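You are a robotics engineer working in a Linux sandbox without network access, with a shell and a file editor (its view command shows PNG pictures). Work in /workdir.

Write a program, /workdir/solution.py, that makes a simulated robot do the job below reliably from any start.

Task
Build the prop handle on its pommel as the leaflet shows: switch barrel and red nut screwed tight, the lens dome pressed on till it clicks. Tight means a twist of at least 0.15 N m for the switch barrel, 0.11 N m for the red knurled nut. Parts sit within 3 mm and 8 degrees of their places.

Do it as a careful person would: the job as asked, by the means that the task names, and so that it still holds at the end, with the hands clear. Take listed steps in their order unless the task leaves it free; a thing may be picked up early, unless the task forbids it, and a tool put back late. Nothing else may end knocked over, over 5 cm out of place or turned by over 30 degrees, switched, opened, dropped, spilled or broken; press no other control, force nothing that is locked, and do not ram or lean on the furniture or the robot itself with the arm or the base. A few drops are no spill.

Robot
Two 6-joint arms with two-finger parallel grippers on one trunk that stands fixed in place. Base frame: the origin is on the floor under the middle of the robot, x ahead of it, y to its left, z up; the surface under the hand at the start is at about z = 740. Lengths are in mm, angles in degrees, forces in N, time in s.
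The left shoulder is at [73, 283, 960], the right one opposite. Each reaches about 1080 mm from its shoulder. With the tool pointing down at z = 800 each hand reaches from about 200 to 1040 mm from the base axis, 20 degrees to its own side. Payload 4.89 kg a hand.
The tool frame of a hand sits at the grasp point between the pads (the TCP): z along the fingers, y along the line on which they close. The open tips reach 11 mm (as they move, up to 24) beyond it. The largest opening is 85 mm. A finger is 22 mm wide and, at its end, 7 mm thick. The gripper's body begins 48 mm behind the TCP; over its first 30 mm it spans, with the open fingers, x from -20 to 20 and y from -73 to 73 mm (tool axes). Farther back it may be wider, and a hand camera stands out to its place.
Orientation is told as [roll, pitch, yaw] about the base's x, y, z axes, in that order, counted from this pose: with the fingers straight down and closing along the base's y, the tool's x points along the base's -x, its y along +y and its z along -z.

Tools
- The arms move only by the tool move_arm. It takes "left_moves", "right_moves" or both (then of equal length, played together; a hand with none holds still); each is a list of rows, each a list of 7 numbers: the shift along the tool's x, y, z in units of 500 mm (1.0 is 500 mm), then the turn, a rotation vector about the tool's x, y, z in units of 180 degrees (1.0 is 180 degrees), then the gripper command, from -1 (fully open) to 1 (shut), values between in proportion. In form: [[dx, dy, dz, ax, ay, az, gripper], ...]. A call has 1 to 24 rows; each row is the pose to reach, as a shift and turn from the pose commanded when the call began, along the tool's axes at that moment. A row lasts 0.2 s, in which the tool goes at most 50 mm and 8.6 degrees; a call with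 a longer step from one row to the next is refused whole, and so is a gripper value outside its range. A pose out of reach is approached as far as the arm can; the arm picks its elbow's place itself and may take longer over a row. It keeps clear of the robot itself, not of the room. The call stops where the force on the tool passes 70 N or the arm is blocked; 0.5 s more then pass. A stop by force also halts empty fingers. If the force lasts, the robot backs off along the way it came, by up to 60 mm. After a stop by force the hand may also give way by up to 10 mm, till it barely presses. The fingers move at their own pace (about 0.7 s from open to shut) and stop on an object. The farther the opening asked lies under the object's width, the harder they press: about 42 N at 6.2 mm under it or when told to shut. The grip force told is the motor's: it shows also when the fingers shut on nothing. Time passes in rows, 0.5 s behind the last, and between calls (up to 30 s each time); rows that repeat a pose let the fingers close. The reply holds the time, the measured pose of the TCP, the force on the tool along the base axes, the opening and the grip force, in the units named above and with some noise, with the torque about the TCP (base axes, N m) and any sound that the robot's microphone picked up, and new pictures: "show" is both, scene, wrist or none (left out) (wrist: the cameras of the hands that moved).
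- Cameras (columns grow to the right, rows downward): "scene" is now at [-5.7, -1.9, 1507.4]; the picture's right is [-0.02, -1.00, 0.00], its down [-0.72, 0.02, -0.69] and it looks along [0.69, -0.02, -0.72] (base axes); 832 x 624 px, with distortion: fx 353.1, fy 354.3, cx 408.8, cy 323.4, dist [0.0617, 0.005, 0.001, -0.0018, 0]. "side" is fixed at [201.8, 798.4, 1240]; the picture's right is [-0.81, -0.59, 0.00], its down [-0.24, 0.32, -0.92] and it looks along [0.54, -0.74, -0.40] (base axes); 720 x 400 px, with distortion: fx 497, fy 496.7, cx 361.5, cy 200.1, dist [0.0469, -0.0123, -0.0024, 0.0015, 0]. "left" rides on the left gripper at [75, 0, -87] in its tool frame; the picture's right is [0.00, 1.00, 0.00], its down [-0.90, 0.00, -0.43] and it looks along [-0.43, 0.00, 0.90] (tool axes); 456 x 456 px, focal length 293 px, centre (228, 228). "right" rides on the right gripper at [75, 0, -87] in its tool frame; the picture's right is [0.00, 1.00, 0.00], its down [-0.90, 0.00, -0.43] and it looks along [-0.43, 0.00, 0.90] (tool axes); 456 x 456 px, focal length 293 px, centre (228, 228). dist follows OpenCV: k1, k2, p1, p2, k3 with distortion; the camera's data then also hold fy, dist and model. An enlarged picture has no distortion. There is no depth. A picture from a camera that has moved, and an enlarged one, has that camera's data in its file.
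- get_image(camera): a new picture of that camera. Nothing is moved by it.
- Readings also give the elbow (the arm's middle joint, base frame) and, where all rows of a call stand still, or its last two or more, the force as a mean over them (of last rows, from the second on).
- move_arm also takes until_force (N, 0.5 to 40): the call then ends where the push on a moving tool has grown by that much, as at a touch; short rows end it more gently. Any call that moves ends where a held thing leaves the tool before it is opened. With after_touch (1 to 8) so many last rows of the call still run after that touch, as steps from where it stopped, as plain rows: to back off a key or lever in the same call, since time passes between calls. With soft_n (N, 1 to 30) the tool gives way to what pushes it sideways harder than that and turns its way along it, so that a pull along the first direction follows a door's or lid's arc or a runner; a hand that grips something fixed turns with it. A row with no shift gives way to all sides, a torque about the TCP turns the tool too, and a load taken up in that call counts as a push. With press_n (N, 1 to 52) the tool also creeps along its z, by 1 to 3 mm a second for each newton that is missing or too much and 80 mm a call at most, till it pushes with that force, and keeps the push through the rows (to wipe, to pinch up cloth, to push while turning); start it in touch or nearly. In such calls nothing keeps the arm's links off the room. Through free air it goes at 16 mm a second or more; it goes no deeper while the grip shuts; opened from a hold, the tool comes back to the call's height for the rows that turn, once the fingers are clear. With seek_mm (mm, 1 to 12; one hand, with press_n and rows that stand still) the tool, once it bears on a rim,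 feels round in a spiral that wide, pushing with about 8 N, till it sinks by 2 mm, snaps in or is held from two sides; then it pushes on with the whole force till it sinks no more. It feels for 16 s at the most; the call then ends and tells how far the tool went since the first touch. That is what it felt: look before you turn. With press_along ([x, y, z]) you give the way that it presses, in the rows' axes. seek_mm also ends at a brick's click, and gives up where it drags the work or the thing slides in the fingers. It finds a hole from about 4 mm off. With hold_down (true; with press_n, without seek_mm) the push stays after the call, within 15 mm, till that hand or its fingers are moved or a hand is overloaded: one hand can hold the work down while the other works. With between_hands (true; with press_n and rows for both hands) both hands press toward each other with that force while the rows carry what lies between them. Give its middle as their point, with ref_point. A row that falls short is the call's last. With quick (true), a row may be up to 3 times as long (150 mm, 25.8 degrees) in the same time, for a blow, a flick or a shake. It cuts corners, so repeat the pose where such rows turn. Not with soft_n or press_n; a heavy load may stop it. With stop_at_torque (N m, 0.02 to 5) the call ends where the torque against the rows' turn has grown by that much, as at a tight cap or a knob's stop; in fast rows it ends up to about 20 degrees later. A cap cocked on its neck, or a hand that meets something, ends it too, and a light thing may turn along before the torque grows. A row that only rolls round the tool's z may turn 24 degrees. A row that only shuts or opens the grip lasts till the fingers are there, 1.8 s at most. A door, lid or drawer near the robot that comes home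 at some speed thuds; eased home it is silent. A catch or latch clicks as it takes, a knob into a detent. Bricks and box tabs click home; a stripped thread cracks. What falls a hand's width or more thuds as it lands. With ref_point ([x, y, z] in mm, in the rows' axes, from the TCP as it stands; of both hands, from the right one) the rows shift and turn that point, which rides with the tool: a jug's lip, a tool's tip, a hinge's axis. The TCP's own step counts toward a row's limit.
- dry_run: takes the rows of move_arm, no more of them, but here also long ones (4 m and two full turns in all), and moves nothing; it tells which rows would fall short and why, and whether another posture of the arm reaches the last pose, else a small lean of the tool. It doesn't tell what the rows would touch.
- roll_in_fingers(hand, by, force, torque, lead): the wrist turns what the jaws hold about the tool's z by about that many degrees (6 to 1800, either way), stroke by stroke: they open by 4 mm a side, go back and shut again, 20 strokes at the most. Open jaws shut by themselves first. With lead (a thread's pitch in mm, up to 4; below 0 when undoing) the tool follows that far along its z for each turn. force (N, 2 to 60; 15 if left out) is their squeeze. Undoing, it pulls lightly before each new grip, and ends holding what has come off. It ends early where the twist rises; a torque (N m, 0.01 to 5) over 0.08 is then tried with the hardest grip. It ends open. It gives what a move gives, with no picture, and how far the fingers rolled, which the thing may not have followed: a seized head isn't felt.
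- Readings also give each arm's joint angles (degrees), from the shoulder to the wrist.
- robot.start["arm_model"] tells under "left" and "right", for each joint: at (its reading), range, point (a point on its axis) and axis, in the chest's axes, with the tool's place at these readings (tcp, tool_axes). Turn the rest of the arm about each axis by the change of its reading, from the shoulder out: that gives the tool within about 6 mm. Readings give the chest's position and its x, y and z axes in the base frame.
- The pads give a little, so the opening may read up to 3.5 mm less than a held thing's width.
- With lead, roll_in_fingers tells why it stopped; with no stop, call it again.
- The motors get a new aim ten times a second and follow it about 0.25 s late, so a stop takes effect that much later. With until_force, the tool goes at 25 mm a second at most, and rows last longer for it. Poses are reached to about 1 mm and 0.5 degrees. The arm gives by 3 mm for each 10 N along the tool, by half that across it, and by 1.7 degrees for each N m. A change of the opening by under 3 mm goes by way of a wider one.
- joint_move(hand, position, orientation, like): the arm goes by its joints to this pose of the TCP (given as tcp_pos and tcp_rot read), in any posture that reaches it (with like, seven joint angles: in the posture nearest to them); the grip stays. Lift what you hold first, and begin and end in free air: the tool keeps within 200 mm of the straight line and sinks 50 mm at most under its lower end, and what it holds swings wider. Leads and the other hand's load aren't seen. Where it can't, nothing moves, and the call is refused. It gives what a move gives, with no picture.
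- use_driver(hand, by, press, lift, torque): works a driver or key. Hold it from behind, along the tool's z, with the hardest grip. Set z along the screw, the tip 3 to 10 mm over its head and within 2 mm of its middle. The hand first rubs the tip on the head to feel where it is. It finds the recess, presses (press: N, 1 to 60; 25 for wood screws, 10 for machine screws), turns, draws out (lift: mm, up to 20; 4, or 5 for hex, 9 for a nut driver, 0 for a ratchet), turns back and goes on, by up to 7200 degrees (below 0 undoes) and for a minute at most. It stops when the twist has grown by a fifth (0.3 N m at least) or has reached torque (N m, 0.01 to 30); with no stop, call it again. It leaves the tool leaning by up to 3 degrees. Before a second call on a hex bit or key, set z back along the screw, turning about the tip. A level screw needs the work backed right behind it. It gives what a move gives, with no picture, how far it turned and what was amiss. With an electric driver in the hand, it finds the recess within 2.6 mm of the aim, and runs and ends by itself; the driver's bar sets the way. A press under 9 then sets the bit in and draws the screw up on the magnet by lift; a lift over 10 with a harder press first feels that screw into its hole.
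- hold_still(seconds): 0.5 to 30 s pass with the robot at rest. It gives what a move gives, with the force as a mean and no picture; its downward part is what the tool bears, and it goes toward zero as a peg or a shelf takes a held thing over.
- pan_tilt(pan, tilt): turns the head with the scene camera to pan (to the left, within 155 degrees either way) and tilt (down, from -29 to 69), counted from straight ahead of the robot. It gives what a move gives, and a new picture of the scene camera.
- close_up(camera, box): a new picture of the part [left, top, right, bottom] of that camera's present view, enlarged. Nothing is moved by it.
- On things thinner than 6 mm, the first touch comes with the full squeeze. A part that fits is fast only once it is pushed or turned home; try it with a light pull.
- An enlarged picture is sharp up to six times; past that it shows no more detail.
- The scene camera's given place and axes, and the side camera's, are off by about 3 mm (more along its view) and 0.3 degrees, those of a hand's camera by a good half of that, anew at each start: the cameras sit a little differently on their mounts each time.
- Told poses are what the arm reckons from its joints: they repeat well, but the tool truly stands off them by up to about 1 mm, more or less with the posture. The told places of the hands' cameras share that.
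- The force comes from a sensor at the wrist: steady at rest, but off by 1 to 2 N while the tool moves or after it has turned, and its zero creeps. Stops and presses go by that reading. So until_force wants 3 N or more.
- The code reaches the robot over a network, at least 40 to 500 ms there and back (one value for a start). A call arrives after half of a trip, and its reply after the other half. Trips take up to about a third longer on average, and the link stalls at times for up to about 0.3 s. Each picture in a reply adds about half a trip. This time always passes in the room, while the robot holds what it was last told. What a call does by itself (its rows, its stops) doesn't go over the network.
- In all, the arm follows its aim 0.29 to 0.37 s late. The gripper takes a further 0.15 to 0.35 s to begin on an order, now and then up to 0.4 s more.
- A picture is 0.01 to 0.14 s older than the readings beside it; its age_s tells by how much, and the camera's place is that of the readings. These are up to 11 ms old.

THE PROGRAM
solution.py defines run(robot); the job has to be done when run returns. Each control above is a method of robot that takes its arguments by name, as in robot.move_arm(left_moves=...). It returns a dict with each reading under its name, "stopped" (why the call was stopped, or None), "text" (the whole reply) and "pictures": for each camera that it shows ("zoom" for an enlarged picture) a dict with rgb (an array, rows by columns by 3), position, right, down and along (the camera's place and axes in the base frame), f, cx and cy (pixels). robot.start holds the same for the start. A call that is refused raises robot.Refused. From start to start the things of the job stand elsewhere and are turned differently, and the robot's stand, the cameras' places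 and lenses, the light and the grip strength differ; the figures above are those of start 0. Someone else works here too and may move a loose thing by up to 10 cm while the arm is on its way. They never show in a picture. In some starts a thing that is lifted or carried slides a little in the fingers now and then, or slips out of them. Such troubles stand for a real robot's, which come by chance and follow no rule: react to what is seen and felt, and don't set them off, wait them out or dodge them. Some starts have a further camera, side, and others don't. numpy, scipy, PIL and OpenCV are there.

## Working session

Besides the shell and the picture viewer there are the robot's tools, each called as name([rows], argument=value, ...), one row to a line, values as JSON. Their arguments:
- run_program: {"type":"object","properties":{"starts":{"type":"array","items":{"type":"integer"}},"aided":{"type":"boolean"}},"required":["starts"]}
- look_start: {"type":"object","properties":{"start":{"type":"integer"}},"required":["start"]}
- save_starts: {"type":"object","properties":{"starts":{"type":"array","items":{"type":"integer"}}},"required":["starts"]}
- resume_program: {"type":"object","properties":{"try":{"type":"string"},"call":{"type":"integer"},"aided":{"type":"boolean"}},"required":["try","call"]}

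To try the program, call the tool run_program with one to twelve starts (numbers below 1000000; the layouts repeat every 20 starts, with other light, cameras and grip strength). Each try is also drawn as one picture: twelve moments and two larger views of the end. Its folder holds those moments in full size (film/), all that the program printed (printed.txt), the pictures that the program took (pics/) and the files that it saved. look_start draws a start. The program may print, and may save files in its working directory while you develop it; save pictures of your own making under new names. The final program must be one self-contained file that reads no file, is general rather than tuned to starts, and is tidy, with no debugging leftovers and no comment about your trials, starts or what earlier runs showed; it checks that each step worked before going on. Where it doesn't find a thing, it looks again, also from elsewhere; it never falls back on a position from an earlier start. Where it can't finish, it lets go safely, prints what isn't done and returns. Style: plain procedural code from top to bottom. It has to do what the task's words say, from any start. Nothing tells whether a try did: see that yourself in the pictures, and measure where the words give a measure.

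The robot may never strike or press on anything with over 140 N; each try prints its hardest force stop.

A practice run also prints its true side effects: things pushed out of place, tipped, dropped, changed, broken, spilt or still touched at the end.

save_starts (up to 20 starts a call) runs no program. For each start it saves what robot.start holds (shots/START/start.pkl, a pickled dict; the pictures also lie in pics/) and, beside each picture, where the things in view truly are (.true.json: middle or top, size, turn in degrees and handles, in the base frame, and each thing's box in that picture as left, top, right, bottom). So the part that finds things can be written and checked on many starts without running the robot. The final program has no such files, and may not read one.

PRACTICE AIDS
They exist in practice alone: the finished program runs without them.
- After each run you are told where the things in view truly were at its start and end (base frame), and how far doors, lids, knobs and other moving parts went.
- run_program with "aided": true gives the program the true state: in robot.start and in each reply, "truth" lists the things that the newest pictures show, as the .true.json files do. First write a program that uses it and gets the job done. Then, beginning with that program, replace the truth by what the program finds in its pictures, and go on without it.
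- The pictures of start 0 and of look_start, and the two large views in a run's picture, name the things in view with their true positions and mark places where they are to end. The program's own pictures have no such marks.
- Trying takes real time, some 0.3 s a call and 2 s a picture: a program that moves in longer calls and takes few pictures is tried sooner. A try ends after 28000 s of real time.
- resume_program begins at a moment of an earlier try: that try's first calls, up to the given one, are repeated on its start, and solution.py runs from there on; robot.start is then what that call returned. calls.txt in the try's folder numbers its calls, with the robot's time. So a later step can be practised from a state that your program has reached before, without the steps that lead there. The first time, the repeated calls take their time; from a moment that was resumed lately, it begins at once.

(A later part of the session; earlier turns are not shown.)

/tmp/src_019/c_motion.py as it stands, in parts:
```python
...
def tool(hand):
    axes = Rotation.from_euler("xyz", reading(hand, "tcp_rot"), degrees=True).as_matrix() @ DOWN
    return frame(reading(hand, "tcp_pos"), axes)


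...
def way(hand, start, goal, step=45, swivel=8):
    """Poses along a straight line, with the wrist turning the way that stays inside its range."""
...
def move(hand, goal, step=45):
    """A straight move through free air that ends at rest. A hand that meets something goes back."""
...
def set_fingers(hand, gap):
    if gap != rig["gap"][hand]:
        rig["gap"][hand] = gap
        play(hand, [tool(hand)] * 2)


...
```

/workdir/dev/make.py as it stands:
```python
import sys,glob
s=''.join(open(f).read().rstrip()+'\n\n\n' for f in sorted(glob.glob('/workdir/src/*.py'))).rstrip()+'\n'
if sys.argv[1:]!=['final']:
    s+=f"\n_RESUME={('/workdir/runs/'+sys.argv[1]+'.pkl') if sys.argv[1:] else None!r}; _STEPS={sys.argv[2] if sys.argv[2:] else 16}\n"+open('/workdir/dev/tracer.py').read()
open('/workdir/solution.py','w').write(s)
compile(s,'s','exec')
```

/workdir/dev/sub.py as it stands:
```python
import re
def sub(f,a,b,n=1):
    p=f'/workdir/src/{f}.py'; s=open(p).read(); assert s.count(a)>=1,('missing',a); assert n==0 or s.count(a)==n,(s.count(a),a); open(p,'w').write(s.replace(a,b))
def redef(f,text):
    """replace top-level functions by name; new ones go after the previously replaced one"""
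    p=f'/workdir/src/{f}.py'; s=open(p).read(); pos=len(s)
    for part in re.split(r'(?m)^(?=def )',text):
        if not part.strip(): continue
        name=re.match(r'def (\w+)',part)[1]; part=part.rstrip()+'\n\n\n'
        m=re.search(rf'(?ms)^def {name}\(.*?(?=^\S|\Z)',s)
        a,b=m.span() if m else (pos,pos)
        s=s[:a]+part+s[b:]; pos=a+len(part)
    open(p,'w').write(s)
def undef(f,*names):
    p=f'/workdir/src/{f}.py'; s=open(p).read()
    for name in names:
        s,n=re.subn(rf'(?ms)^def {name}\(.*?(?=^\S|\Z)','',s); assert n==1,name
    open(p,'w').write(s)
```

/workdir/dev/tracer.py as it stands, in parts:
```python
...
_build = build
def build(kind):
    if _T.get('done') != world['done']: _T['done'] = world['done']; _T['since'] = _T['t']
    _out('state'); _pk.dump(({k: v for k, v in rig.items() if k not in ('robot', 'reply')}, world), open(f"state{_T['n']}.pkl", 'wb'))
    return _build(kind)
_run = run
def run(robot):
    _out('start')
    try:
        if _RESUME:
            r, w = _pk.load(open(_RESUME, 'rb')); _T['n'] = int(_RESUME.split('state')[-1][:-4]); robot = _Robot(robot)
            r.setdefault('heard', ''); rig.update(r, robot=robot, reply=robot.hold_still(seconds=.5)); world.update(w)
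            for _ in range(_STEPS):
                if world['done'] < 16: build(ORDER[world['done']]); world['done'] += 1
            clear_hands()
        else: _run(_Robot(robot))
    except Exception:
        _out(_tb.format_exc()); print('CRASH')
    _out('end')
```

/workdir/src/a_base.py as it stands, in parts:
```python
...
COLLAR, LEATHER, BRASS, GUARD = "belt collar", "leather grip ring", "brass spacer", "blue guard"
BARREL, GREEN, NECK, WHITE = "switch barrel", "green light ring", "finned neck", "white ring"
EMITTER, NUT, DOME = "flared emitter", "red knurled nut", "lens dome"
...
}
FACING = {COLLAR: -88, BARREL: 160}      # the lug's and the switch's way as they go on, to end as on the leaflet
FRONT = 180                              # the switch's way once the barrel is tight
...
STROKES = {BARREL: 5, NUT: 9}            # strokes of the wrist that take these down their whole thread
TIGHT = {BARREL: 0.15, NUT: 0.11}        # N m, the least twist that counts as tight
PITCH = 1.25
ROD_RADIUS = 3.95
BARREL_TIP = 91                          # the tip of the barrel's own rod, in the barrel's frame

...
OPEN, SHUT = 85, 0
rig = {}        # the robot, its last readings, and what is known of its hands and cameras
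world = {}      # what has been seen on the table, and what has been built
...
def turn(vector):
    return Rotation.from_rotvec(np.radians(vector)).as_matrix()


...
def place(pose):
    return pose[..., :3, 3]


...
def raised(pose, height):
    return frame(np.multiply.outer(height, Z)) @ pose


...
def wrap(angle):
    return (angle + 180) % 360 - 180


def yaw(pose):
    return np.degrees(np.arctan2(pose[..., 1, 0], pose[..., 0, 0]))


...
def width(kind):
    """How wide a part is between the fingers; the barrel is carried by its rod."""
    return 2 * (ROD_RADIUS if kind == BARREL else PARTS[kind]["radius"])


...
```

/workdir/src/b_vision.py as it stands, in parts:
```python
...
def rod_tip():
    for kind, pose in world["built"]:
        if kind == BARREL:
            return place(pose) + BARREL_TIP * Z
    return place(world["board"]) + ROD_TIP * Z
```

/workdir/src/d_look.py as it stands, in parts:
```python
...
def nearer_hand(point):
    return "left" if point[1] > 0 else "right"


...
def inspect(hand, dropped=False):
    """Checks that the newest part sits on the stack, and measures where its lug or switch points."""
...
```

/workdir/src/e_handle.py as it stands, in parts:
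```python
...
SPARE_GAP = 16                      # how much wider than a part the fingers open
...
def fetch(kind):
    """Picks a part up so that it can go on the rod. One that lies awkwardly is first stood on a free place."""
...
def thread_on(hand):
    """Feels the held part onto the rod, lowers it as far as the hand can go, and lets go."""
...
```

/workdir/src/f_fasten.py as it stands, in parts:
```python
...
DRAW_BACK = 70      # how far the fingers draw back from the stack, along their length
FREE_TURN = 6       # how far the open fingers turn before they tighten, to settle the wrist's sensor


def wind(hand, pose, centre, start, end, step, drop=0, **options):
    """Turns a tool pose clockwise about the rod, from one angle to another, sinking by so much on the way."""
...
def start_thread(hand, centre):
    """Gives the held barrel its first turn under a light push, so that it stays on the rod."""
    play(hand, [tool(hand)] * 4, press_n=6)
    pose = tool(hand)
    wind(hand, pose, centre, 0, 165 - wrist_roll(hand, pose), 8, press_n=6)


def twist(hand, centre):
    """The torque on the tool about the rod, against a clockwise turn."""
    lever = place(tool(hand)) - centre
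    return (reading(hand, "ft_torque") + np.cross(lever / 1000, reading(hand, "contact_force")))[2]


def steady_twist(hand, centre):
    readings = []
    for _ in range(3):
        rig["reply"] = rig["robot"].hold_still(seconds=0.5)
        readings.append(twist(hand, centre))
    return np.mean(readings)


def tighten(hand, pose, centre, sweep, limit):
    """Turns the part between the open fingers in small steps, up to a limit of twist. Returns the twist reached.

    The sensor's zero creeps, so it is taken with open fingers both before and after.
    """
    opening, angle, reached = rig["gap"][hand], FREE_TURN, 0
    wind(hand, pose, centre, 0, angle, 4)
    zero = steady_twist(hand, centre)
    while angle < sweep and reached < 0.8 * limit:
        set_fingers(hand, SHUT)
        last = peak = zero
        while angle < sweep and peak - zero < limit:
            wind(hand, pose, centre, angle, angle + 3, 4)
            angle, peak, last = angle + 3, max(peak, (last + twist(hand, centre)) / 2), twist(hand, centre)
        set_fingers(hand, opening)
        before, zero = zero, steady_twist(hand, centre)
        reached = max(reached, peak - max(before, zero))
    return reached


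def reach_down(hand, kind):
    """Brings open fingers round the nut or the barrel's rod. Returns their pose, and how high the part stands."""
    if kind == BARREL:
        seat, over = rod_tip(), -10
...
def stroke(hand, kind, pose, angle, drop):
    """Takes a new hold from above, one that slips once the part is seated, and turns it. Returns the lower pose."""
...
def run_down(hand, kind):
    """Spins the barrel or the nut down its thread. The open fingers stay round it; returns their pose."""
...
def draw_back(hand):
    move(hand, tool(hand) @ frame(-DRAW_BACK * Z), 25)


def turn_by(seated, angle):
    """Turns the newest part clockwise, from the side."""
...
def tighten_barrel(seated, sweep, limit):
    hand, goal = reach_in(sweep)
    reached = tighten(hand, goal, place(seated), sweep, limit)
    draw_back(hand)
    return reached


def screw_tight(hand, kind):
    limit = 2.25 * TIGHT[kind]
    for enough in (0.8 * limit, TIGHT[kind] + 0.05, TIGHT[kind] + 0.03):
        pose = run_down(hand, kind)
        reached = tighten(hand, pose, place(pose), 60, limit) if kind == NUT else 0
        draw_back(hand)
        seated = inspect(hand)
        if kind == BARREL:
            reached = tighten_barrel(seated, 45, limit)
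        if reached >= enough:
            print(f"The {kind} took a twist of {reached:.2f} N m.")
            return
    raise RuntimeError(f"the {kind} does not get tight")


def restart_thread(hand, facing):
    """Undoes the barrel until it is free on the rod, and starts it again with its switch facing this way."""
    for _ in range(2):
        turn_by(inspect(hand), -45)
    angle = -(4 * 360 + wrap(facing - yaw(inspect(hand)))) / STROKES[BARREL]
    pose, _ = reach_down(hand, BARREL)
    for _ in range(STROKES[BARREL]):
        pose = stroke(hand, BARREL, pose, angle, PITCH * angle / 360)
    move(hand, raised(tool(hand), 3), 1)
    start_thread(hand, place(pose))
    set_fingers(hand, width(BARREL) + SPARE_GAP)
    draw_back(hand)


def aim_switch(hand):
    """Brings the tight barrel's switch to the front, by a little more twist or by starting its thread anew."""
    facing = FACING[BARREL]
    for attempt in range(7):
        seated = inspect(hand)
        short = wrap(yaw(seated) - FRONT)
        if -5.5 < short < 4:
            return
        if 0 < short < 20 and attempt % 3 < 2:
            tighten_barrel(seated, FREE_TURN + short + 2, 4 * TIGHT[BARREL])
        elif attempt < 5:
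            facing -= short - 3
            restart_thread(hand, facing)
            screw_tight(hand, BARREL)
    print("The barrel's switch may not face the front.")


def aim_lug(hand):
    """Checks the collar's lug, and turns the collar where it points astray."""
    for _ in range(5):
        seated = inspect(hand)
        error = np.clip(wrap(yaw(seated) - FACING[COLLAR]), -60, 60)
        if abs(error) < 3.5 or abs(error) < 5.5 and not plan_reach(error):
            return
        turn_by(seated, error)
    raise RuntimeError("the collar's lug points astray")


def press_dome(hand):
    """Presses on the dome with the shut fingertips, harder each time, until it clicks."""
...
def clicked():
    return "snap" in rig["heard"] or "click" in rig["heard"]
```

```bash
cd /workdir; grep -E 'TRUTH|tighten|restart|find_marker|press|search|!!|>>|wind|turn_by' runs/021_start43/trace.txt | sed -e "s/('belt c', //; s/('blue g', //; s/('switch', //; s/\.0//g" | cut -c1-330 | head -120; grep -m3 ' grip [0-9]' runs/021_start43/trace.txt
```

```text
 382  656.6  TRUTH [[687, -58, 780], -93, 0), [688, -52, 884], 52, 0), [688, -50, 944], -173, 0)]
 385  662.2   find_marker #385 switch barrel -> (<688.4 -51.4 909.1 t0.1 y100> 0.33)
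 385  662.2  restart_thread right 2430
 387  663.9    find_marker #387 switch barrel -> (<688.4 -51.5 909.1 t0.1 y100> 0.36)
 387  663.9   turn_by <688.4 -51.5 909.1 t0.1 y100> -45
 396  686    find_marker #396 switch barrel -> (<688.2 -51.6 909.4 t0.1 y142> 0.58)
 396  686   turn_by <688.2 -51.6 909.4 t0.1 y142> -45
 405  704.4    find_marker #405 switch barrel -> (<688.6 -51.7 909.5 t0.1 y-174> 0.59)
 409  708   search (#407 #409) (<688.1 -51.8 1000.8 t0 y-0> 0.53) d [-0.43  0.27 -1.83]
 416  724.9   wind None <688 -51.6 991.7 t0.2v y-11> F [ 0.5 -4.6  0.3] 0.16
 417  724.9   TRUTH [[688, -58, 780], -86, 0), [688, -52, 885], 60, 0), [687, -51, 945], -146, 0)]
 423  740.6   wind None <688.3 -52.1 992.6 t0.1v y-11> F [ 2.5 -3.9 -2.9] 0.16
 424  740.6   TRUTH [[688, -58, 780], -86, 0), [688, -52, 885], 60, 0), [689, -51, 946], 152, 0)]
 430  755.9   wind None <688.1 -51.5 994 t0v y-10> F [ 1.1 -3.9 -2.3] 0.17
 431  755.9   TRUTH [[688, -58, 780], -86, 0), [688, -52, 885], 60, 0), [690, -52, 947], 92, 0)]
 437  769.8   wind None <688.3 -51.7 995 t0.3v y-10> F [ 1.7 -4.3  0.1] 0.19
 438  769.8   TRUTH [[688, -58, 780], -86, 0), [688, -52, 885], 60, 0), [689, -54, 948], 31, 0)]
 444  783.8   wind None <688.3 -51.6 996 t0v y-11> F [ 1.5 -4.6 -0.3] 0.18
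 445  783.8   TRUTH [[688, -58, 780], -86, 0), [688, -52, 885], 60, 0), [688, -54, 950], -30, 0)]
 447  785.8   TRUTH [[688, -58, 780], -86, 0), [688, -52, 885], 60, 0), [688, -54, 952], -30, 0)]
 448  787.7   press 6  [688.6, -51.2, 995.3] [1, -4.8, 7.4]
 449  792.7    press 6  [687.9, -52.4, 994.9] [0.7, 1.8, 6.6]
 450  797.7    press 6  [687.5, -51.8, 994.1] [-0.8, 6.4, 7.3]
 450  797.7   wind None <687.5 -51.8 994.1 t0.3v y35> F [-0.8  6.4  7.3] -0.25
 451  797.7   TRUTH [[688, -58, 780], -87, 0), [688, -52, 885], 58, 0), [688, -54, 948], 19, 0)]
 457  808.3   search (#455 #457) (<688.5 -52 1004.4 t0 y0> 0.59) d [-08  0.    1.81]
 464  824.8   wind None <688.4 -52.2 993.5 t0.1v y39> F [-1.7  7.   0.9] -0.26
 465  824.8   TRUTH [[688, -58, 780], -89, 0), [688, -53, 885], 56, 0), [690, -54, 947], 59, 0)]
 471  839.2   wind None <688.4 -51.8 992.8 t0.2v y40> F [-0.9  7.4  0.7] -0.27
 472  839.2   TRUTH [[688, -58, 780], -90, 0), [688, -52, 885], 56, 0), [690, -52, 946], 100, 0)]
 478  853.4   wind None <688 -52.4 992 t0v y40> F [-0.5  6.9  3.1] -0.24
 479  853.4   TRUTH [[688, -58, 780], -90, 0), [688, -52, 885], 56, 0), [689, -51, 945], 141, 0)]
 485  867.8   wind None <688.4 -52.3 991.5 t0.1v y40> F [-3.2  7.6  0.8] -0.24
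 486  867.8   TRUTH [[687, -58, 780], -93, 0), [688, -52, 885], 52, 0), [687, -54, 944], -43, 0)]
 492  881.9   wind None <687.9 -52.4 990.8 t0.1v y40> F [-1.1  6.8  0.3] -0.24
 493  881.9   TRUTH [[687, -58, 780], -93, 0), [688, -52, 885], 52, 0), [687, -53, 944], -43, 0)]
 498  889.7   find_marker #498 switch barrel -> (<688.5 -51.7 909.4 t0.2 y-134> 0.53)
 524  927.3  tighten 0.12501112423364508 [-0.26, -0.24, -0.27, -0.26, -0.24, -0.26, -0.24, -0.27, -0.24, -0.26, -08, -0.1, -0.1, 02, 02, 02, 02, -0, -0, 07, 07, -05, -05, -02, -02, -0.13, -0.13, -0.1, -0.1, -09, -09, -07, -07, -0.12, -0.12, -0.12, -0.12, -0.11, -0.11, -0.29, -0.31, -0.3]
 530  933.9   search (#528 #530) (<688.7 -51.8 999.8 t0.1 y0> 0.65) d [ 0.17  0.22 -2.76]
 537  950.8   wind None <689.5 -51.8 989.5 t0.4v y40> F [-3.1  6.6  0.7] -0.22
 538  950.8   TRUTH [[687, -58, 780], -93, 0), [688, -52, 885], 51, 0), [687, -53, 944], -78, 0)]
 543  958.6   find_marker #543 switch barrel -> (<688.5 -52.1 909.2 t0.1 y-168> 0.59)
 568  996.1  tighten 0.26162228570021406 [-0.21, -0.26, -08, -0.1, -04, -01, -01, 08, 08, 0.22, 0.22, 0.16, 0.16, 0.16, 0.16, 05, 05, 09, 09, 0.15, 0.15, 0.1, 0.1, 04, 04, 05, 05, 08, 08, 08, 08, -0.29, -0.26, -0.27]
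 572 1001.1   find_marker #572 switch barrel -> (<688.6 -51.3 908.7 t0.1 y160> 0.58)
 572 1001.1  restart_thread right 2660
 574 1002.8    find_marker #574 switch barrel -> (<688.4 -51.9 909.1 t0.1 y160> 0.58)
 574 1002.8   turn_by <688.4 -51.9 909.1 t0.1 y160> -45
 584 1022.4    find_marker #584 switch barrel -> (<688.5 -51.7 909.1 t0.1 y-156> 0.59)
 584 1022.4   turn_by <688.5 -51.7 909.1 t0.1 y-156> -45
 594 1043.4    find_marker #594 switch barrel -> (<688.4 -51.8 909.4 t0.1 y-112> 0.51)
 598 1047   search (#596 #598) (<688.6 -51.9 1000 t0 y-0> 0.55) d [ 06  0.11 -2.57]
 605 1064   wind None <688.5 -52.2 991.4 t0.3v y-14> F [ 1.7 -3.9  1.4] 0.17
 606 1064   TRUTH [[688, -58, 780], -87, 0), [688, -52, 885], 57, 0), [687, -52, 945], -92, 0)]
 612 1078.8   wind None <688.9 -51.6 991.7 t0v y-15> F [ 1.5 -4.  -4. ] 0.19
 613 1078.8   TRUTH [[688, -58, 780], -86, 0), [688, -52, 885], 57, 0), [688, -50, 946], -161, 0)]
 619 1093.7   wind None <688.6 -51.8 993.1 t0.1v y-14> F [ 0.5 -4.5 -0.7] 0.2
 620 1093.7   TRUTH [[688, -58, 780], -87, 0), [688, -52, 885], 57, 0), [690, -51, 947], 124, 0)]
 626 1107.8   wind None <688.9 -51.8 994.8 t0.1v y-14> F [ 0.7 -4.5  2.6] 0.16
 627 1107.8   TRUTH [[688, -58, 780], -86, 0), [688, -52, 885], 57, 0), [690, -53, 948], 56, 0)]
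 633 1122   wind None <688.6 -51.8 995.1 t0.1v y-14> F [ 1.5 -4.5 -0.9] 0.2
 634 1122   TRUTH [[688, -58, 780], -86, 0), [688, -52, 885], 57, 0), [688, -54, 949], -14, 0)]
 636 1124   TRUTH [[688, -58, 780], -86, 0), [688, -52, 885], 57, 0), [688, -54, 951], -14, 0)]
 637 1125.9   press 6  [689.2, -51.9, 995.2] [0.2, -4.8, 7.4]
 638 1130.9    press 6  [687.5, -51.8, 994.6] [1.4, 0.5, 5.1]
 639 1135.9    press 6  [688.6, -51.4, 994] [-1.5, 7.1, 6.1]
 639 1135.9   wind None <688.6 -51.4 994 t0.1v y35> F [-1.5  7.1  6.1] -0.23
 640 1135.9   TRUTH [[688, -58, 780], -88, 0), [688, -52, 885], 56, 0), [690, -53, 948], 37, 0)]
 646 1146.5   search (#644 #646) (<689.2 -51.9 1003.5 t0.1 y0> 0.62) d [0.62 0.1  0.91]
 653 1163   wind None <689.2 -51 992.7 t0.3v y40> F [-2.1  7.4  3.6] -0.24
 654 1163   TRUTH [[688, -58, 780], -89, 0), [688, -52, 885], 55, 0), [690, -52, 947], 83, 0)]
 660 1177.1   wind None <688.6 -51.6 991.7 t0.1v y40> F [-1.4  7.5 -0.3] -0.24
 661 1177.1   TRUTH [[688, -58, 780], -91, 0), [688, -52, 885], 53, 0), [690, -52, 946], 123, 0)]
 667 1191.2   wind None <689.3 -51.6 991.1 t0.1v y40> F [-2.5  7.7 -0.3] -0.25
 668 1191.2   TRUTH [[688, -58, 780], -92, 0), [688, -52, 885], 52, 0), [689, -50, 945], 170, 0)]
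 674 1205.4   wind None <689.2 -51.9 990.6 t0.4v y40> F [-2.6  7.3 -0.6] -0.23
 675 1205.4   TRUTH [[687, -58, 780], -93, 0), [688, -53, 885], 49, 0), [688, -55, 944], -25, 0)]
 680 1213.2   find_marker #680 switch barrel -> (<688.6 -51.5 909.4 t0.1 y-116> 0.50)
 706 1253.6  tighten 0.1291424892723372 [-0.24, -0.25, -0.24, -0.27, -0.25, -0.25, -0.23, -0.24, -08, -03, -02, 06, 06, 07, 07, 08, 08, 09, 09, 07, 07, 06, 06, 06, 06, 01, 01, -02, -02, 02, 02, 03, 03, 08, 08, 0, 0, -0.2, -0.17, -0.18]
 712 1260.2   search (#710 #712) (<689 -52.1 999.7 t0.1 y0> 0.65) d [ 0.44 -04 -2.84]
 719 1277.1   wind None <688.4 -52.3 989.5 t0.4v y40> F [-2.1  7.6 -0.1] -0.21
 720 1277.1   TRUTH [[687, -58, 780], -94, 0), [688, -52, 884], 48, 0), [687, -53, 944], -60, 0)]
 725 1284.9   find_marker #725 switch barrel -> (<688.7 -51.5 909.2 t0.1 y-150> 0.57)
 751 1322.8  tighten 0.15985324151860056 [-0.22, -0.27, 0, -01, -05, 08, 08, 0.1, 0.1, 0.18, 0.18, 0.1, 0.1, 08, 08, 09, 09, 06, 06, -02, -02, 05, 05, 0.1, 0.1, 05, 05, 04, 04, -0, -0, -0.28, -0.31, -0.33]
 757 1329.4   search (#755 #757) (<689 -51.9 999.6 t0 y0> 0.57) d [ 0.4   08 -2.98]
 764 1346.1   wind None <689.1 -51.9 989.3 t0.2v y40> F [-2.   8.   1.5] -0.17
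 765 1346.1   TRUTH [[687, -58, 780], -95, 0), [688, -52, 884], 46, 0), [687, -52, 944], -93, 0)]
 770 1353.9   find_marker #770 switch barrel -> (<688.7 -51.8 909 t0.1 y178> 0.58)
 795 1389.5  tighten 0.21302520098472075 [-0.17, -0.27, 0, 03, 03, 07, 07, 0.18, 0.18, 0.19, 0.19, 0.16, 0.16, 0.25, 0.25, 0.16, 0.16, 0.24, 0.24, 0.23, 0.23, 0.18, 0.18, 0.2, 0.2, 0.2, 0.2, 0.25, 0.25, 0.22, 0.22, -0.24, -0.22, -0.22]
 799 1395   find_marker #799 switch barrel -> (<688.4 -51.6 908.9 t0.1 y146> 0.58)
 799 1395  restart_thread right 3030
 801 1396.6    find_marker #801 switch barrel -> (<688.5 -51.6 909 t0.1 y146> 0.58)
 801 1396.6   turn_by <688.5 -51.6 909 t0.1 y146> -45
 810 1415.5    find_marker #810 switch barrel -> (<688.8 -51.6 909.1 t0.1 y178> 0.58)
 810 1415.5   turn_by <688.8 -51.6 909.1 t0.1 y178> -45
 819 1434.7    find_marker #819 switch barrel -> (<688.6 -51.8 909.1 t0.1 y-138> 0.55)
 823 1438.3   search (#821 #823) (<688.5 -52.2 1000.1 t0 y-0> 0.57) d [-04 -0.17 -2.45]
 830 1455.8   wind None <688.3 -53.1 991.2 t0.2v y-8> F [ 1.5 -4.  -0.3] 0.18
 831 1455.8   TRUTH [[688, -58, 780], -88, 0), [688, -53, 885], 52, 0), [686, -54, 944], -47, 0)]
 837 1470.7   wind None <688.8 -52.6 992.3 t0v y-8> F [ 0.1 -2.9 -1. ] 0.16
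 838 1470.7   TRUTH [[688, -58, 780], -88, 0), [688, -53, 885], 53, 0), [687, -54, 944], -47, 0)]
 844 1485.7   wind None <688.7 -51.9 993.2 t0.1v y-8> F [ 0.7 -5.4 -1.6] 0.22
 845 1485.7   TRUTH [[688, -58, 780], -88, 0), [688, -52, 884], 53, 0), [687, -54, 944], -46, 0)]
 851 1500.5   wind None <688.9 -51.5 994.1 t0.1v y-8> F [ 1.1 -5.3 -4.2] 0.19
 852 1500.5   TRUTH [[688, -58, 780], -88, 0), [688, -52, 885], 53, 0), [687, -53, 944], -46, 0)]
 858 1514.7   wind None <688.8 -52.1 995 t0.1v y-8> F [ 0.1 -5.2 -2.7] 0.19
 859 1514.7   TRUTH [[688, -58, 780], -88, 0), [688, -52, 884], 53, 0), [687, -54, 944], -45, 0)]
 861 1516.7   TRUTH [[688, -58, 781], -88, 0), [688, -52, 885], 53, 0), [687, -54, 945], -46, 0)]
 862 1518.6   press 6  [688.9, -52.1, 995] [0.4, -5.1, 6.8]
 863 1523.7    press 6  [688.5, -52.1, 992.5] [-0.7, 0.7, 5]
 864 1528.7    press 6  [688.3, -51.9, 989.7] [-1.8, 6.8, 4.5]
 864 1528.7   wind None <688.3 -51.9 989.7 t0.1v y35> F [-1.8  6.8  4.5] -0.21
 865 1528.7   TRUTH [[687, -58, 780], -95, 0), [688, -52, 884], 46, 0), [687, -53, 944], -53, 0)]
 871 1539.4   search (#869 #871) (<688.5 -52.2 1000.5 t0.1 y0> 0.64) d [-01 -0.13 -2.11]
 878 1555.9   wind None <688.6 -52 990.5 t0.1v y40> F [-1.5  7.5  0.6] -0.19
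 879 1555.9   TRUTH [[687, -58, 780], -95, 0), [688, -52, 885], 46, 0), [687, -54, 944], -53, 0)]
 884 1563.7   find_marker #884 switch barrel -> (<688.7 -51.8 909.1 t0.1 y-144> 0.56)
 910 1603  tighten 0.205678887113657 [-0.19, -0.27, -0.1, -0.11, -0.1, 04, 04, 0.11, 0.11, 0.1, 0.1, -01, -01, 07, 07, 04, 04, 03, 03, -03, -03, 01, 01, -02, -02, -04, -04, -07, -07, -09, -09, -0.33, -0.31, -0.28]
 916 1609.8   search (#914 #916) (<688.7 -52.1 1000.2 t0 y-0> 0.54) d [ 0.1  -09 -2.42]
 923 1626.5   wind None <688.4 -51.6 990.3 t0v y40> F [-0.8  7.1  0.4] -0.19
 924 1626.5   TRUTH [[687, -58, 780], -96, 0), [688, -52, 884], 44, 0), [686, -52, 944], -87, 0)]
 391  675.4    grip 35.6 36.4 F [-0.9 -0.5 -0.1]
 400  695.6    grip 35.6 36.7 F [-0.2 -0.4  0.1]
 414  719.2   grip 7.3 37.2 F [-1.5  8.   1.5]
```

```bash
cd /workdir; for r in $(ls runs | grep -E '^0(1[2-8])'); do f=runs/$r/trace.txt; [ -f $f ] || continue; if grep -q 'tighten' $f; then echo == $r; awk '/thread_on/{p=0} /build switch barrel/{b=1} b&&/thread_on/{p=1} /build green/{b=0;p=0} p' $f | grep -E 'tighten|find_marker' | cut -c1-420; fi; done; for r in 019_start41 019_start42 019_start43 019_start49; do echo $r; grep tighten runs/$r/trace.txt | cut -c1-420; done; sed -n '/^ 924/,$p' runs/021_start43/trace.txt | grep -E 'tighten|restart|find_marker|!!|>>' | cut -c1-330
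```

```text
== 012_start2
 261  484.9    find_marker #261 switch barrel -> (<688.3 -52.2 911.9 t0.1 y-180> 0)
 263  488.5    find_marker #263 switch barrel -> (<688.0 -52.2 911.2 t0.3 y180> 0)
 265  493.9    find_marker #265 switch barrel -> (<688.4 -52.6 911.3 t0.3 y-180> 0)
 268  502.1    find_marker #268 switch barrel -> (<687.7 -52.1 911.8 t0.2 y19> 0.27)
 271  512.0    find_marker #271 switch barrel -> (<687.7 -52.8 911.3 t0.2 y46> 0.53)
 299  566.9   tighten False [-0.03, -0.04, 0.05, -0.03, -0.04, -0.04, -0.03, -0.03, -0.06, -0.0, -0.06, -0.07, -0.02, -0.05, -0.04, -0.05, -0.06, -0.03, -0.07, -0.02, -0.0, -0.0, -0.0, -0.07]
 332  635.8    find_marker #332 switch barrel -> (<688.3 -52.3 909.0 t0.1 y46> 0)
 334  639.3    find_marker #334 switch barrel -> (<688.2 -52.2 908.7 t0.2 y-76> 0.57)
 361  687.7   tighten False [0.05, 0.09, 0.1, 0.07, 0.03, 0.07, 0.07, 0.1, 0.13, 0.11, 0.1, 0.14, 0.14, 0.1, 0.09, 0.14, 0.12, 0.13, 0.14, 0.13, 0.12, 0.17, 0.17, 0.07]
 380  723.6    find_marker #380 switch barrel -> (<688.6 -52.4 908.6 t0.2 y-135> 0.52)
 393  749.0   tighten True [-0.01, 0.13, 0.18, 0.22, 0.21, 0.2, 0.28, 0.28, 0.06]
== 012_start6
 262  446.9    find_marker #262 switch barrel -> (<638.0 47.5 911.3 t0.5 y-121> 0.19)
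 264  450.2    find_marker #264 switch barrel -> (<637.6 48.0 911.7 t0.4 y-117> 0.56)
 291  496.1   tighten False [0.04, 0.06, 0.02, 0.08, 0.08, 0.07, 0.1, 0.07, 0.11, 0.1, 0.15, 0.13, 0.19, 0.17, 0.18, 0.18, 0.2, 0.21, 0.24, 0.25, 0.25, 0.26, 0.26, 0.25]
 308  522.7    find_marker #308 switch barrel -> (<637.6 47.4 911.4 t0.5 y-161> 0.57)
 335  565.7   tighten False [0.02, 0.04, 0.01, 0.04, 0.04, 0.04, -0.02, 0.02, 0.07, 0.02, 0.05, 0.03, 0.02, 0.06, 0.06, 0.05, 0.02, 0.04, 0.05, 0.06, 0.02, 0.04, 0.04, -0.01]
 353  596.8    find_marker #353 switch barrel -> (<637.8 47.3 911.1 t0.4 y-161> 0)
 355  600.1    find_marker #355 switch barrel -> (<637.5 47.6 910.8 t0.3 y-161> 0)
 357  605.3    find_marker #357 switch barrel -> (<637.2 46.6 911.0 t0.3 y-161> 0)
 360  613.1    find_marker #360 switch barrel -> (<637.4 47.4 911.6 t0.1 y-4> 0.62)
 388  663.8   tighten False [0.11, 0.08, 0.09, 0.07, 0.1, 0.12, 0.12, 0.16, 0.09, 0.12, 0.12, 0.12, 0.09, 0.11, 0.08, 0.11, 0.09, 0.13, 0.11, 0.13, 0.09, 0.11, 0.11, 0.08]
 408  695.6    find_marker #408 switch barrel -> (<637.4 47.2 911.1 t0.3 y-4> 0)
 410  699.0    find_marker #410 switch barrel -> (<637.2 47.7 910.6 t0.4 y-40> 0.22)
 412  704.2    find_marker #412 switch barrel -> (<637.1 46.7 910.7 t0.3 y-4> 0)
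 415  711.9    find_marker #415 switch barrel -> (<636.7 47.7 911.1 t0.1 y-47> 0.51)
 442  758.8   tighten False [0.04, 0.07, 0.06, 0.06, 0.05, 0.07, 0.07, 0.09, 0.04, 0.08, 0.11, 0.06, 0.08, 0.07, 0.07, 0.04, 0.05, 0.05, 0.02, 0.05, 0.03, 0.04, 0.04, 0.01]
 459  788.4    find_marker #459 switch barrel -> (<637.3 47.0 910.0 t0.4 y-47> 0)
 461  791.7    find_marker #461 switch barrel -> (<637.0 47.8 909.9 t0.3 y-47> 0)
 463  796.9    find_marker #463 switch barrel -> (<636.8 46.8 910.2 t0.3 y108> 0.56)
 490  839.9   tighten False [-0.02, -0.02, -0.09, -0.08, -0.04, 0.02, 0.01, 0.02, 0.04, 0.04, 0.04, 0.02, 0.03, 0.03, 0.06, 0.07, 0.09, 0.11, 0.07, 0.1, 0.08, 0.11, 0.11, 0.07]
 509  874.6    find_marker #509 switch barrel -> (<637.5 47.5 908.8 t0.4 y127> 0.17)
 511  878.0    find_marker #511 switch barrel -> (<637.5 47.9 909.1 t0.3 y108> 0)
 513  883.2    find_marker #513 switch barrel -> (<637.1 47.2 908.9 t0.3 y106> 0.57)
 540  926.4   tighten False [0.06, 0.04, 0.02, 0.03, 0.04, -0.0, 0.04, 0.01, -0.03, 0.03, 0.05, 0.07, 0.07, 0.08, 0.1, 0.08, 0.1, 0.06, 0.09, 0.08, 0.12, 0.1, 0.1, 0.07]
 569  978.8    find_marker #569 switch barrel -> (<637.5 47.6 907.9 t0.4 y-138> 0.49)
 582 1003.6   tighten True [-0.01, 0.11, 0.05, 0.1, 0.15, 0.21, 0.21, 0.3, 0.3, 0.04]
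== 015_start28
 303  490.9    find_marker #303 switch barrel -> (<738.1 -1.8 908.5 t0.2 y155> 0)
 305  493.9    find_marker #305 switch barrel -> (<738.0 -1.6 908.3 t0.2 y-113> 0.55)
 340  543.3   tighten False [0.04, 0.03, 0.03, 0.03, 0.05, 0.02, 0.05, 0.01, -0.02, -0.01, -0.04, -0.03, -0.02, -0.05, 0.01, -0.06, -0.0, -0.01, -0.09, -0.09, -0.05, -0.08, -0.09, -0.06, -0.09, -0.03, -0.03, -0.08, -0.11, -0.07, -0.07, -0.1, -0.08, -0.1, -0.16, -0.14, -0.14]
 365  587.7    find_marker #365 switch barrel -> (<738.1 -1.8 908.1 t0.2 y-153> 0.61)
 408  649.0   tighten False [0.08, 0.01, 0.08, 0.04, -0.03, -0.04, -0.05, 0.01, 0.03, 0.04, 0.04, 0.1, 0.11, 0.13, 0.16, 0.18, 0.13, 0.17, 0.21, 0.28, 0.17, 0.13, 0.11, 0.01, 0.02, 0.04, 0.24, 0.17, 0.22, 0.22, 0.17, 0.28, 0.33, 0.24, 0.19, 0.13, 0.09, 0.07, 0.1]
 433  693.4    find_marker #433 switch barrel -> (<738.2 -1.9 908.1 t0.2 y-143> 0.20)
 435  696.3    find_marker #435 switch barrel -> (<738.0 -1.7 907.7 t0.2 y172> 0.44)
 483  765.3   tighten True [0.08, 0.03, 0.05, 0.04, 0.0, 0.0, 0.0, 0.13, 0.08, 0.19, 0.25, 0.31, 0.2, 0.14, 0.1, -0.04, -0.05, -0.03, 0.29, 0.14, 0.11, 0.05, -0.08, -0.06, -0.07, 0.33, 0.21, 0.16, 0.11, -0.03, -0.03, -0.04, 0.32, 0.19, 0.15, 0.13, -0.07, -0.05, -0.04]
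== 016_start24
 376  778.2    find_marker #376 switch barrel -> (<689.1 -102.5 908.7 t0.1 y-116> 0.19)
 378  782.0    find_marker #378 switch barrel -> (<688.8 -102.1 908.5 t0.2 y-118> 0.24)
 380  787.5    find_marker #380 switch barrel -> (<689.0 -102.9 908.3 t0.1 y155> 0)
 383  795.9    find_marker #383 switch barrel -> (<688.4 -102.4 909.1 t0.1 y155> 0)
 387  807.2    find_marker #387 switch barrel -> (<688.1 -103.0 908.4 t0.1 y155> 0)
 408  848.1    find_marker #408 switch barrel -> (<689.3 -102.7 908.6 t0.1 y-117> 0.20)
 410  851.7    find_marker #410 switch barrel -> (<689.0 -102.1 908.7 t0.1 y-159> 0.39)
 429  883.9   tighten True [-0.06, -0.1, -0.07, -0.08, -0.07, -0.08, -0.02, -0.09, -0.01, -0.09, -0.02, -0.11, -0.09, -0.09, -0.1, 0.06, 0.06, 0.06, 0.06, 0.09, 0.09, 0.11, 0.11, 0.21, 0.21, 0.24, 0.24, -0.1, -0.11, -0.1]
== 016_start27
 386  664.2    find_marker #386 switch barrel -> (<738.9 47.4 909.1 t0.1 y-159> 0.62)
 403  687.8   tighten True [-0.04, -0.07, -0.08, -0.08, -0.1, -0.08, 0.03, -0.07, 0.04, -0.07, -0.04, -0.03, -0.02, 0.18, 0.18, 0.13, 0.13, 0.19, 0.19, 0.2, 0.2, 0.3, 0.3, -0.01, 0.01, -0.01]
019_start41
 291  462.8   tighten True [-0.02, -0.04, -0.02, -0.03, -0.03, -0.04, 0.01, -0.04, -0.02, -0.03, 0.06, 0.03, 0.02, 0.12, 0.12, 0.13, 0.13, 0.13, 0.13, 0.15, 0.15, 0.2, 0.2, 0.25, 0.25, 0.27, 0.27, 0.34, 0.34, 0.06, 0.08, 0.07]
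 476  770.8   tighten True [-0.02, -0.01, -0.0, -0.02, -0.02, -0.02, -0.01, -0.02, -0.03, -0.02, -0.04, -0.03, 0.02, -0.02, 0.03, -0.02, 0.06, -0.03, -0.01, 0.0, -0.01, 0.12, 0.12, 0.11, 0.11, 0.16, 0.16, 0.22, 0.22, 0.12, 0.12, 0.26, 0.26, 0.29, 0.29, -0.0, -0.01, -0.0]
019_start42
 325  545.9   tighten True [-0.0, 0.0, 0.01, -0.01, -0.01, -0.02, 0.03, -0.02, 0.04, -0.02, 0.02, 0.02, 0.04, 0.11, 0.11, 0.07, 0.07, 0.1, 0.1, 0.13, 0.13, 0.13, 0.13, 0.15, 0.15, 0.22, 0.22, 0.21, 0.21, 0.29, 0.29, 0.25, 0.25, 0.34, 0.34, 0.0, -0.02, -0.02]
 508  870.9   tighten True [-0.01, -0.01, 0.01, -0.01, 0.01, -0.02, 0.0, -0.02, -0.02, -0.01, 0.01, -0.02, 0.03, -0.0, -0.0, -0.01, -0.0, 0.09, 0.09, 0.1, 0.1, 0.07, 0.07, 0.13, 0.13, 0.15, 0.15, 0.18, 0.18, 0.07, 0.07, 0.19, 0.19, 0.16, 0.16, 0.17, 0.17, 0.08, 0.08, 0.09, 0.09, 0.07, 0.07, 0.11, 0.11, 0.16, 0.16, 0.21, 0.21, 0.18, 0.18, 0.17, 0.17, -0.0, -0.0, 0.01]
019_start43
 334  581.2   tighten False [-0.27, -0.26, -0.25, -0.25, -0.3, -0.27, -0.28, -0.26, -0.21, -0.25, -0.04, 0.0, 0.0, -0.01, -0.01, 0.13, 0.13, 0.08, 0.08, 0.05, 0.05, 0.08, 0.08, 0.03, 0.03, 0.08, 0.08, 0.01, 0.01, 0.06, 0.06, -0.04, -0.04, 0.0, 0.0, 0.03, 0.03, 0.05, 0.05, -0.14, -0.13, -0.08]
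 379  653.8   tighten True [-0.23, -0.26, -0.02, 0.0, -0.04, 0.15, 0.15, 0.23, 0.23, 0.22, 0.22, 0.15, 0.15, 0.09, 0.09, 0.14, 0.14, 0.18, 0.18, 0.11, 0.11, 0.17, 0.17, 0.12, 0.12, 0.13, 0.13, 0.16, 0.16, 0.15, 0.15, -0.12, -0.13, -0.11]
 558  972.8   tighten True [-0.27, -0.24, -0.24, -0.26, -0.24, -0.26, -0.23, -0.25, -0.27, -0.25, -0.24, -0.25, -0.22, -0.25, -0.0, -0.0, -0.0, 0.16, 0.16, 0.14, 0.14, 0.06, 0.06, 0.17, 0.17, 0.18, 0.18, 0.14, 0.14, 0.28, 0.28, 0.23, 0.23, -0.06, -0.05, -0.06]
019_start49
 313  543.5   tighten True [-0.06, -0.06, -0.04, -0.05, -0.01, -0.05, -0.02, -0.05, -0.01, -0.04, -0.01, -0.03, -0.01, 0.04, 0.04, 0.09, 0.09, 0.07, 0.07, 0.11, 0.11, 0.19, 0.19, 0.23, 0.23, 0.21, 0.21, 0.19, 0.19, 0.26, 0.26, 0.36, 0.36, 0.01, 0.0, -0.01]
 492  852.5   tighten True [-0.05, -0.05, -0.04, -0.06, -0.05, -0.05, -0.04, -0.06, -0.04, -0.06, -0.04, -0.05, 0.04, -0.06, 0.07, -0.06, -0.01, -0.02, -0.02, 0.15, 0.15, 0.11, 0.11, 0.08, 0.08, 0.15, 0.15, 0.21, 0.21, 0.22, 0.22, -0.03, -0.02, -0.03]
 929 1634.3   find_marker #929 switch barrel -> (<688.7 -51.8 909.0 t0.1 y-176> 0.58)
 954 1671.7  tighten 0.1861587717976592 [-0.19, -0.26, 0.01, 0.03, 0.01, 0.08, 0.08, 0.17, 0.17, 0.12, 0.12, 0.22, 0.22, 0.2, 0.2, 0.19, 0.19, 0.15, 0.15, 0.18, 0.18, 0.15, 0.15, 0.17, 0.17, 0.16, 0.16, 0.2, 0.2, 0.14, 0.14, -0.23, -0.21, -0.18]
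 973 1703.6   find_marker #973 switch barrel -> (<689.0 -51.8 909.3 t0.1 y152> 0.58)
 989 1729.0  tighten 0.35391555300550886 [-0.2, -0.27, -0.06, -0.05, -0.05, 0.0, 0.0, 0.21, 0.21, 0.3, 0.3, 0.29, 0.29, -0.07, -0.06, -0.06]
 992 1733.6   find_marker #992 switch barrel -> (<688.5 -51.9 909.2 t0.1 y148> 0.58)
 992 1733.6  restart_thread right 338.00
 994 1735.3    find_marker #994 switch barrel -> (<688.8 -51.7 908.9 t0.1 y148> 0.58)
1003 1754.0    find_marker #1003 switch barrel -> (<688.7 -51.8 909.0 t0.1 y-180> 0.58)
1012 1772.9    find_marker #1012 switch barrel -> (<688.8 -51.9 909.1 t0.1 y-136> 0.54)
1077 1908.3   find_marker #1077 switch barrel -> (<688.5 -51.8 909.0 t0.1 y-142> 0.56)
1103 1945.9  tighten 0.09259679972068255 [-0.21, -0.27, 0.07, 0.06, 0.03, 0.09, 0.09, 0.16, 0.16, 0.13, 0.13, 0.13, 0.13, 0.12, 0.12, 0.13, 0.13, 0.16, 0.16, 0.1, 0.1, 0.11, 0.11, 0.01, 0.01, 0.06, 0.06, 0.04, 0.04, -0.04, -0.04, -0.19, -0.25, -0.24]
1122 1976.8   find_marker #1122 switch barrel -> (<688.7 -51.9 908.9 t0.1 y-176> 0.58)
1147 2015.3  tighten 0.23599517238126985 [-0.17, -0.24, -0.03, -0.03, -0.01, 0.05, 0.05, 0.13, 0.13, 0.13, 0.13, 0.16, 0.16, 0.18, 0.18, 0.1, 0.1, 0.18, 0.18, 0.24, 0.24, 0.1, 0.1, 0.14, 0.14, 0.16, 0.16, 0.19, 0.19, 0.23, 0.23, -0.23, -0.23, -0.21]
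1151 2020.5   find_marker #1151 switch barrel -> (<688.9 -51.7 909.1 t0.1 y152> 0.58)
1151 2020.5  restart_thread right 369.00
1153 2022.1    find_marker #1153 switch barrel -> (<688.8 -51.9 909.0 t0.1 y152> 0.58)
1162 2041.0    find_marker #1162 switch barrel -> (<688.8 -51.8 908.6 t0.1 y-176> 0.59)
1171 2059.7    find_marker #1171 switch barrel -> (<688.9 -51.7 909.0 t0.2 y-132> 0.52)
1236 2189.9   find_marker #1236 switch barrel -> (<688.9 -51.6 909.2 t0.1 y-138> 0.54)
1262 2228.7  tighten 0.17006557793323668 [-0.24, -0.26, -0.04, -0.04, -0.02, 0.12, 0.12, 0.13, 0.13, 0.14, 0.14, 0.07, 0.07, 0.08, 0.08, 0.07, 0.07, 0.1, 0.1, -0.01, -0.01, -0.01, -0.01, 0.02, 0.02, 0.0, 0.0, -0.09, -0.09, 0.04, 0.04, -0.25, -0.25, -0.24]
1281 2259.7   find_marker #1281 switch barrel -> (<688.8 -51.6 909.0 t0.1 y-172> 0.58)
1306 2297.7  tighten 0.21925661963391152 [-0.2, -0.26, -0.08, -0.11, -0.09, -0.02, -0.02, 0.12, 0.12, 0.11, 0.11, 0.03, 0.03, 0.13, 0.13, 0.1, 0.1, 0.1, 0.1, 0.06, 0.06, 0.13, 0.13, 0.08, 0.08, 0.12, 0.12, 0.14, 0.14, 0.12, 0.12, -0.24, -0.24, -0.2]
1310 2302.9   find_marker #1310 switch barrel -> (<688.6 -51.7 909.0 t0.1 y156> 0.58)
1312 2304.6   find_marker #1312 switch barrel -> (<688.9 -51.7 909.1 t0.1 y156> 0.58)
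```

```bash
cd /workdir; ls runs/019_start40 | grep -vE '^v[0-9]|^state'; ls runs/019_start40/film | head -20; for r in 40 41 42 43 45 49; do echo $r; awk '/build leather/{exit} {print}' runs/019_start$r/trace.txt | grep -E 'find_marker' | tail -2;  awk '/build switch barrel/,/build green/' runs/019_start$r/trace.txt | grep -m1 ' grip [0-9]'; done
```

```text
calls.txt
data.pkl
film
film.png
pics
printed.txt
solution.py
trace.txt
00_0s.png
01_43s.png
02_84s.png
03_124s.png
04_177s.png
05_246s.png
06_342s.png
07_476s.png
08_658s.png
09_770s.png
10_902s.png
11_1025s.png
40
  42   89.7    find_marker #42 belt collar -> (<787.6 -0.7 782.5 t0.3 y-89> 0.82)
 225  453.6    grip 7.8 35.2 F [ 0.4 -0.3  0.2]
41
  40   64.2    find_marker #40 belt collar -> (<687.8 -52.5 783.0 t0.4 y-85> 0.84)
 214  326.4    grip 7.5 34.9 F [-1.2 -0.6  0.5]
42
  40   67.1    find_marker #40 belt collar -> (<687.6 -51.7 782.6 t0.5 y-85> 0.87)
 244  401.9    grip 7.6 20.1 F [ 0.   0.1 -0.1]
43
  42   74.8    find_marker #42 belt collar -> (<687.6 -52.2 783.4 t0.4 y-84> 0.82)
  52   96.4    find_marker #52 belt collar -> (<687.5 -51.1 783.2 t0.4 y-88> 0.79)
 249  419.8    grip 7.6 36.9 F [-0.3  0.1 -0.1]
45
  40   73.6    find_marker #40 belt collar -> (<637.4 -52.8 782.6 t0.5 y-92> 0.79)
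  50   95.6    find_marker #50 belt collar -> (<637.6 -52.8 782.6 t0.6 y-88> 0.81)
 228  410.7    grip 7.4 42.3 F [-0.2 -0.4  0.2]
49
  42   76.1    find_marker #42 belt collar -> (<638.3 -102.3 783.1 t0.5 y-74> 0.80)
  52   96.9    find_marker #52 belt collar -> (<637.7 -102.9 782.8 t0.4 y-88> 0.87)
 235  395.2    grip 7.5 32.7 F [-0.2  0.4 -0.4]
```

```bash
cd /workdir/dev && python - <<'E'
from sub import *
undef('f_fasten','screw_tight','aim_switch')
sub('f_fasten','''FREE_TURN = 6       # how far the open fingers turn before they tighten, to settle the wrist's sensor
''','')
redef('f_fasten','''
def tighten(hand, pose, centre, sweep, limit):
    """Turns the part between the open fingers in small steps, up to a limit of twist. Returns the twist reached.

    The sensor's zero shifts as the wrist turns, so the open fingers first go through the same turn.
    """
    opening = rig["gap"][hand]
    wind(hand, pose, centre, 0, sweep, 8)
    turned = steady_twist(hand, centre)
    wind(hand, pose, centre, sweep, 0, 8)
    felt = [steady_twist(hand, centre)]
    drift = (turned - felt[0]) / sweep
    set_fingers(hand, SHUT)
    marks = np.linspace(0, sweep, int(np.ceil(sweep / 3)) + 1)
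    for last, angle in zip(marks, marks[1:]):
        wind(hand, pose, centre, last, angle, 4)
        felt.append(twist(hand, centre) - drift * angle)
        if np.mean(felt[-2:]) - felt[0] > limit:
            break
    set_fingers(hand, opening)
    zero = max(felt[0], steady_twist(hand, centre) - drift * angle)
    return np.max(np.add(felt[1:], felt[:-1])) / 2 - zero
''')
redef('f_fasten','''
def restart_thread(hand, facing):
    """Undoes the barrel until it is free on the rod, and starts it again with its switch facing this way."""
    for _ in range(3):
        turn_by(inspect(hand), -45)
    angle = -(THREAD_TURN + wrap(facing - yaw(inspect(hand)))) / STROKES[BARREL]
    pose, _ = reach_down(hand, BARREL)
    for _ in range(STROKES[BARREL]):
        pose = stroke(hand, BARREL, pose, angle, PITCH * angle / 360)
    move(hand, raised(tool(hand), 3), 1)
    start_thread(hand, place(pose))
    set_fingers(hand, width(BARREL) + SPARE_GAP)
    draw_back(hand)

def seat_barrel(hand):
    """Screws the barrel tight, with its switch to the front if it is tight there. Returns how far short that ends."""
    least, reached, nudges = TIGHT[BARREL], 0, 0
    for _ in range(9):
        if reached < 0.7 * least:
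            run_down(hand, BARREL)
            draw_back(hand)
        seated = inspect(hand)
        short = wrap(yaw(seated) - FRONT)
        if 4 < short < 45 and reached < 3 * least and nudges < 3:
            sweep, limit, nudges = short + 3, 3.3 * least, nudges + 1
        elif reached < 1.6 * least:
            sweep, limit = 45, 2 * least
        else:
            print(f"The {BARREL} took a twist of {reached:.2f} N m.")
            return short
        reached = max(reached, tighten_barrel(seated, sweep, limit))
    raise RuntimeError(f"the {BARREL} does not get tight")

def fasten_barrel(hand):
    """Screws the barrel tight. Where its switch then faces astray, the thread is started anew to make up for that."""
    facings = world.setdefault("facings", [FACING[BARREL]])
    short = seat_barrel(hand)
    while abs(short) > 6 and len(facings) < 3:
        facings.append(facings[-1] - short - 6 * np.sign(short))
        restart_thread(hand, facings[-1])
        short = seat_barrel(hand)
    if abs(short) > 6:
        print(f"The barrel's switch faces {abs(short):.0f} degrees away from the front.")

def fasten_nut(hand):
    least = TIGHT[NUT]
    for enough in (1.8, 1.5, 1.3):
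        pose = run_down(hand, NUT)
        reached = tighten(hand, pose, place(pose), 60, 2.25 * least)
        draw_back(hand)
        inspect(hand)
        if reached > enough * least:
            print(f"The {NUT} took a twist of {reached:.2f} N m.")
            return
    raise RuntimeError(f"the {NUT} does not get tight")
''')
sub('a_base','FACING = {COLLAR: -88, BARREL: 160} ','FACING = {COLLAR: -86, BARREL: 166} ')
sub('a_base','''PITCH = 1.25
''','''PITCH = 1.25
THREAD_TURN = 4 * 360                    # the barrel's turn from the start of its thread to its seat
''')
redef('g_run','''
def build(kind):
    """Puts the next part on, unless it is on already, and makes sure that it sits as it should."""
    hand = nearer = nearer_hand(rod_tip())
    if len(world["built"]) == world["done"]:
        hand = fetch(kind)
        thread_on(hand)
    if kind == DOME and not clicked():
        press_dome(hand)
    if kind == COLLAR:
        aim_lug(hand)
    elif kind == BARREL:
        fasten_barrel(nearer)
    elif kind == NUT:
        fasten_nut(nearer)
    else:
        inspect(hand)
''')
sub('f_fasten','if abs(error) < 3.5 or abs(error) < 5.5 and','if abs(error) < 3 or abs(error) < 5 and')
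E
cd .. && python dev/make.py && grep -n "^def " src/f_fasten.py
```

```text
6:def wind(hand, pose, centre, start, end, step, drop=0, **options):
15:def start_thread(hand, centre):
22:def twist(hand, centre):
28:def steady_twist(hand, centre):
36:def tighten(hand, pose, centre, sweep, limit):
59:def reach_down(hand, kind):
76:def stroke(hand, kind, pose, angle, drop):
87:def run_down(hand, kind):
101:def plan_reach(sweep):
118:def reach_in(sweep):
132:def draw_back(hand):
136:def turn_by(seated, angle):
146:def tighten_barrel(seated, sweep, limit):
153:def restart_thread(hand, facing):
167:def seat_barrel(hand):
187:def fasten_barrel(hand):
199:def fasten_nut(hand):
212:def aim_lug(hand):
223:def press_dome(hand):
239:def clicked():
```

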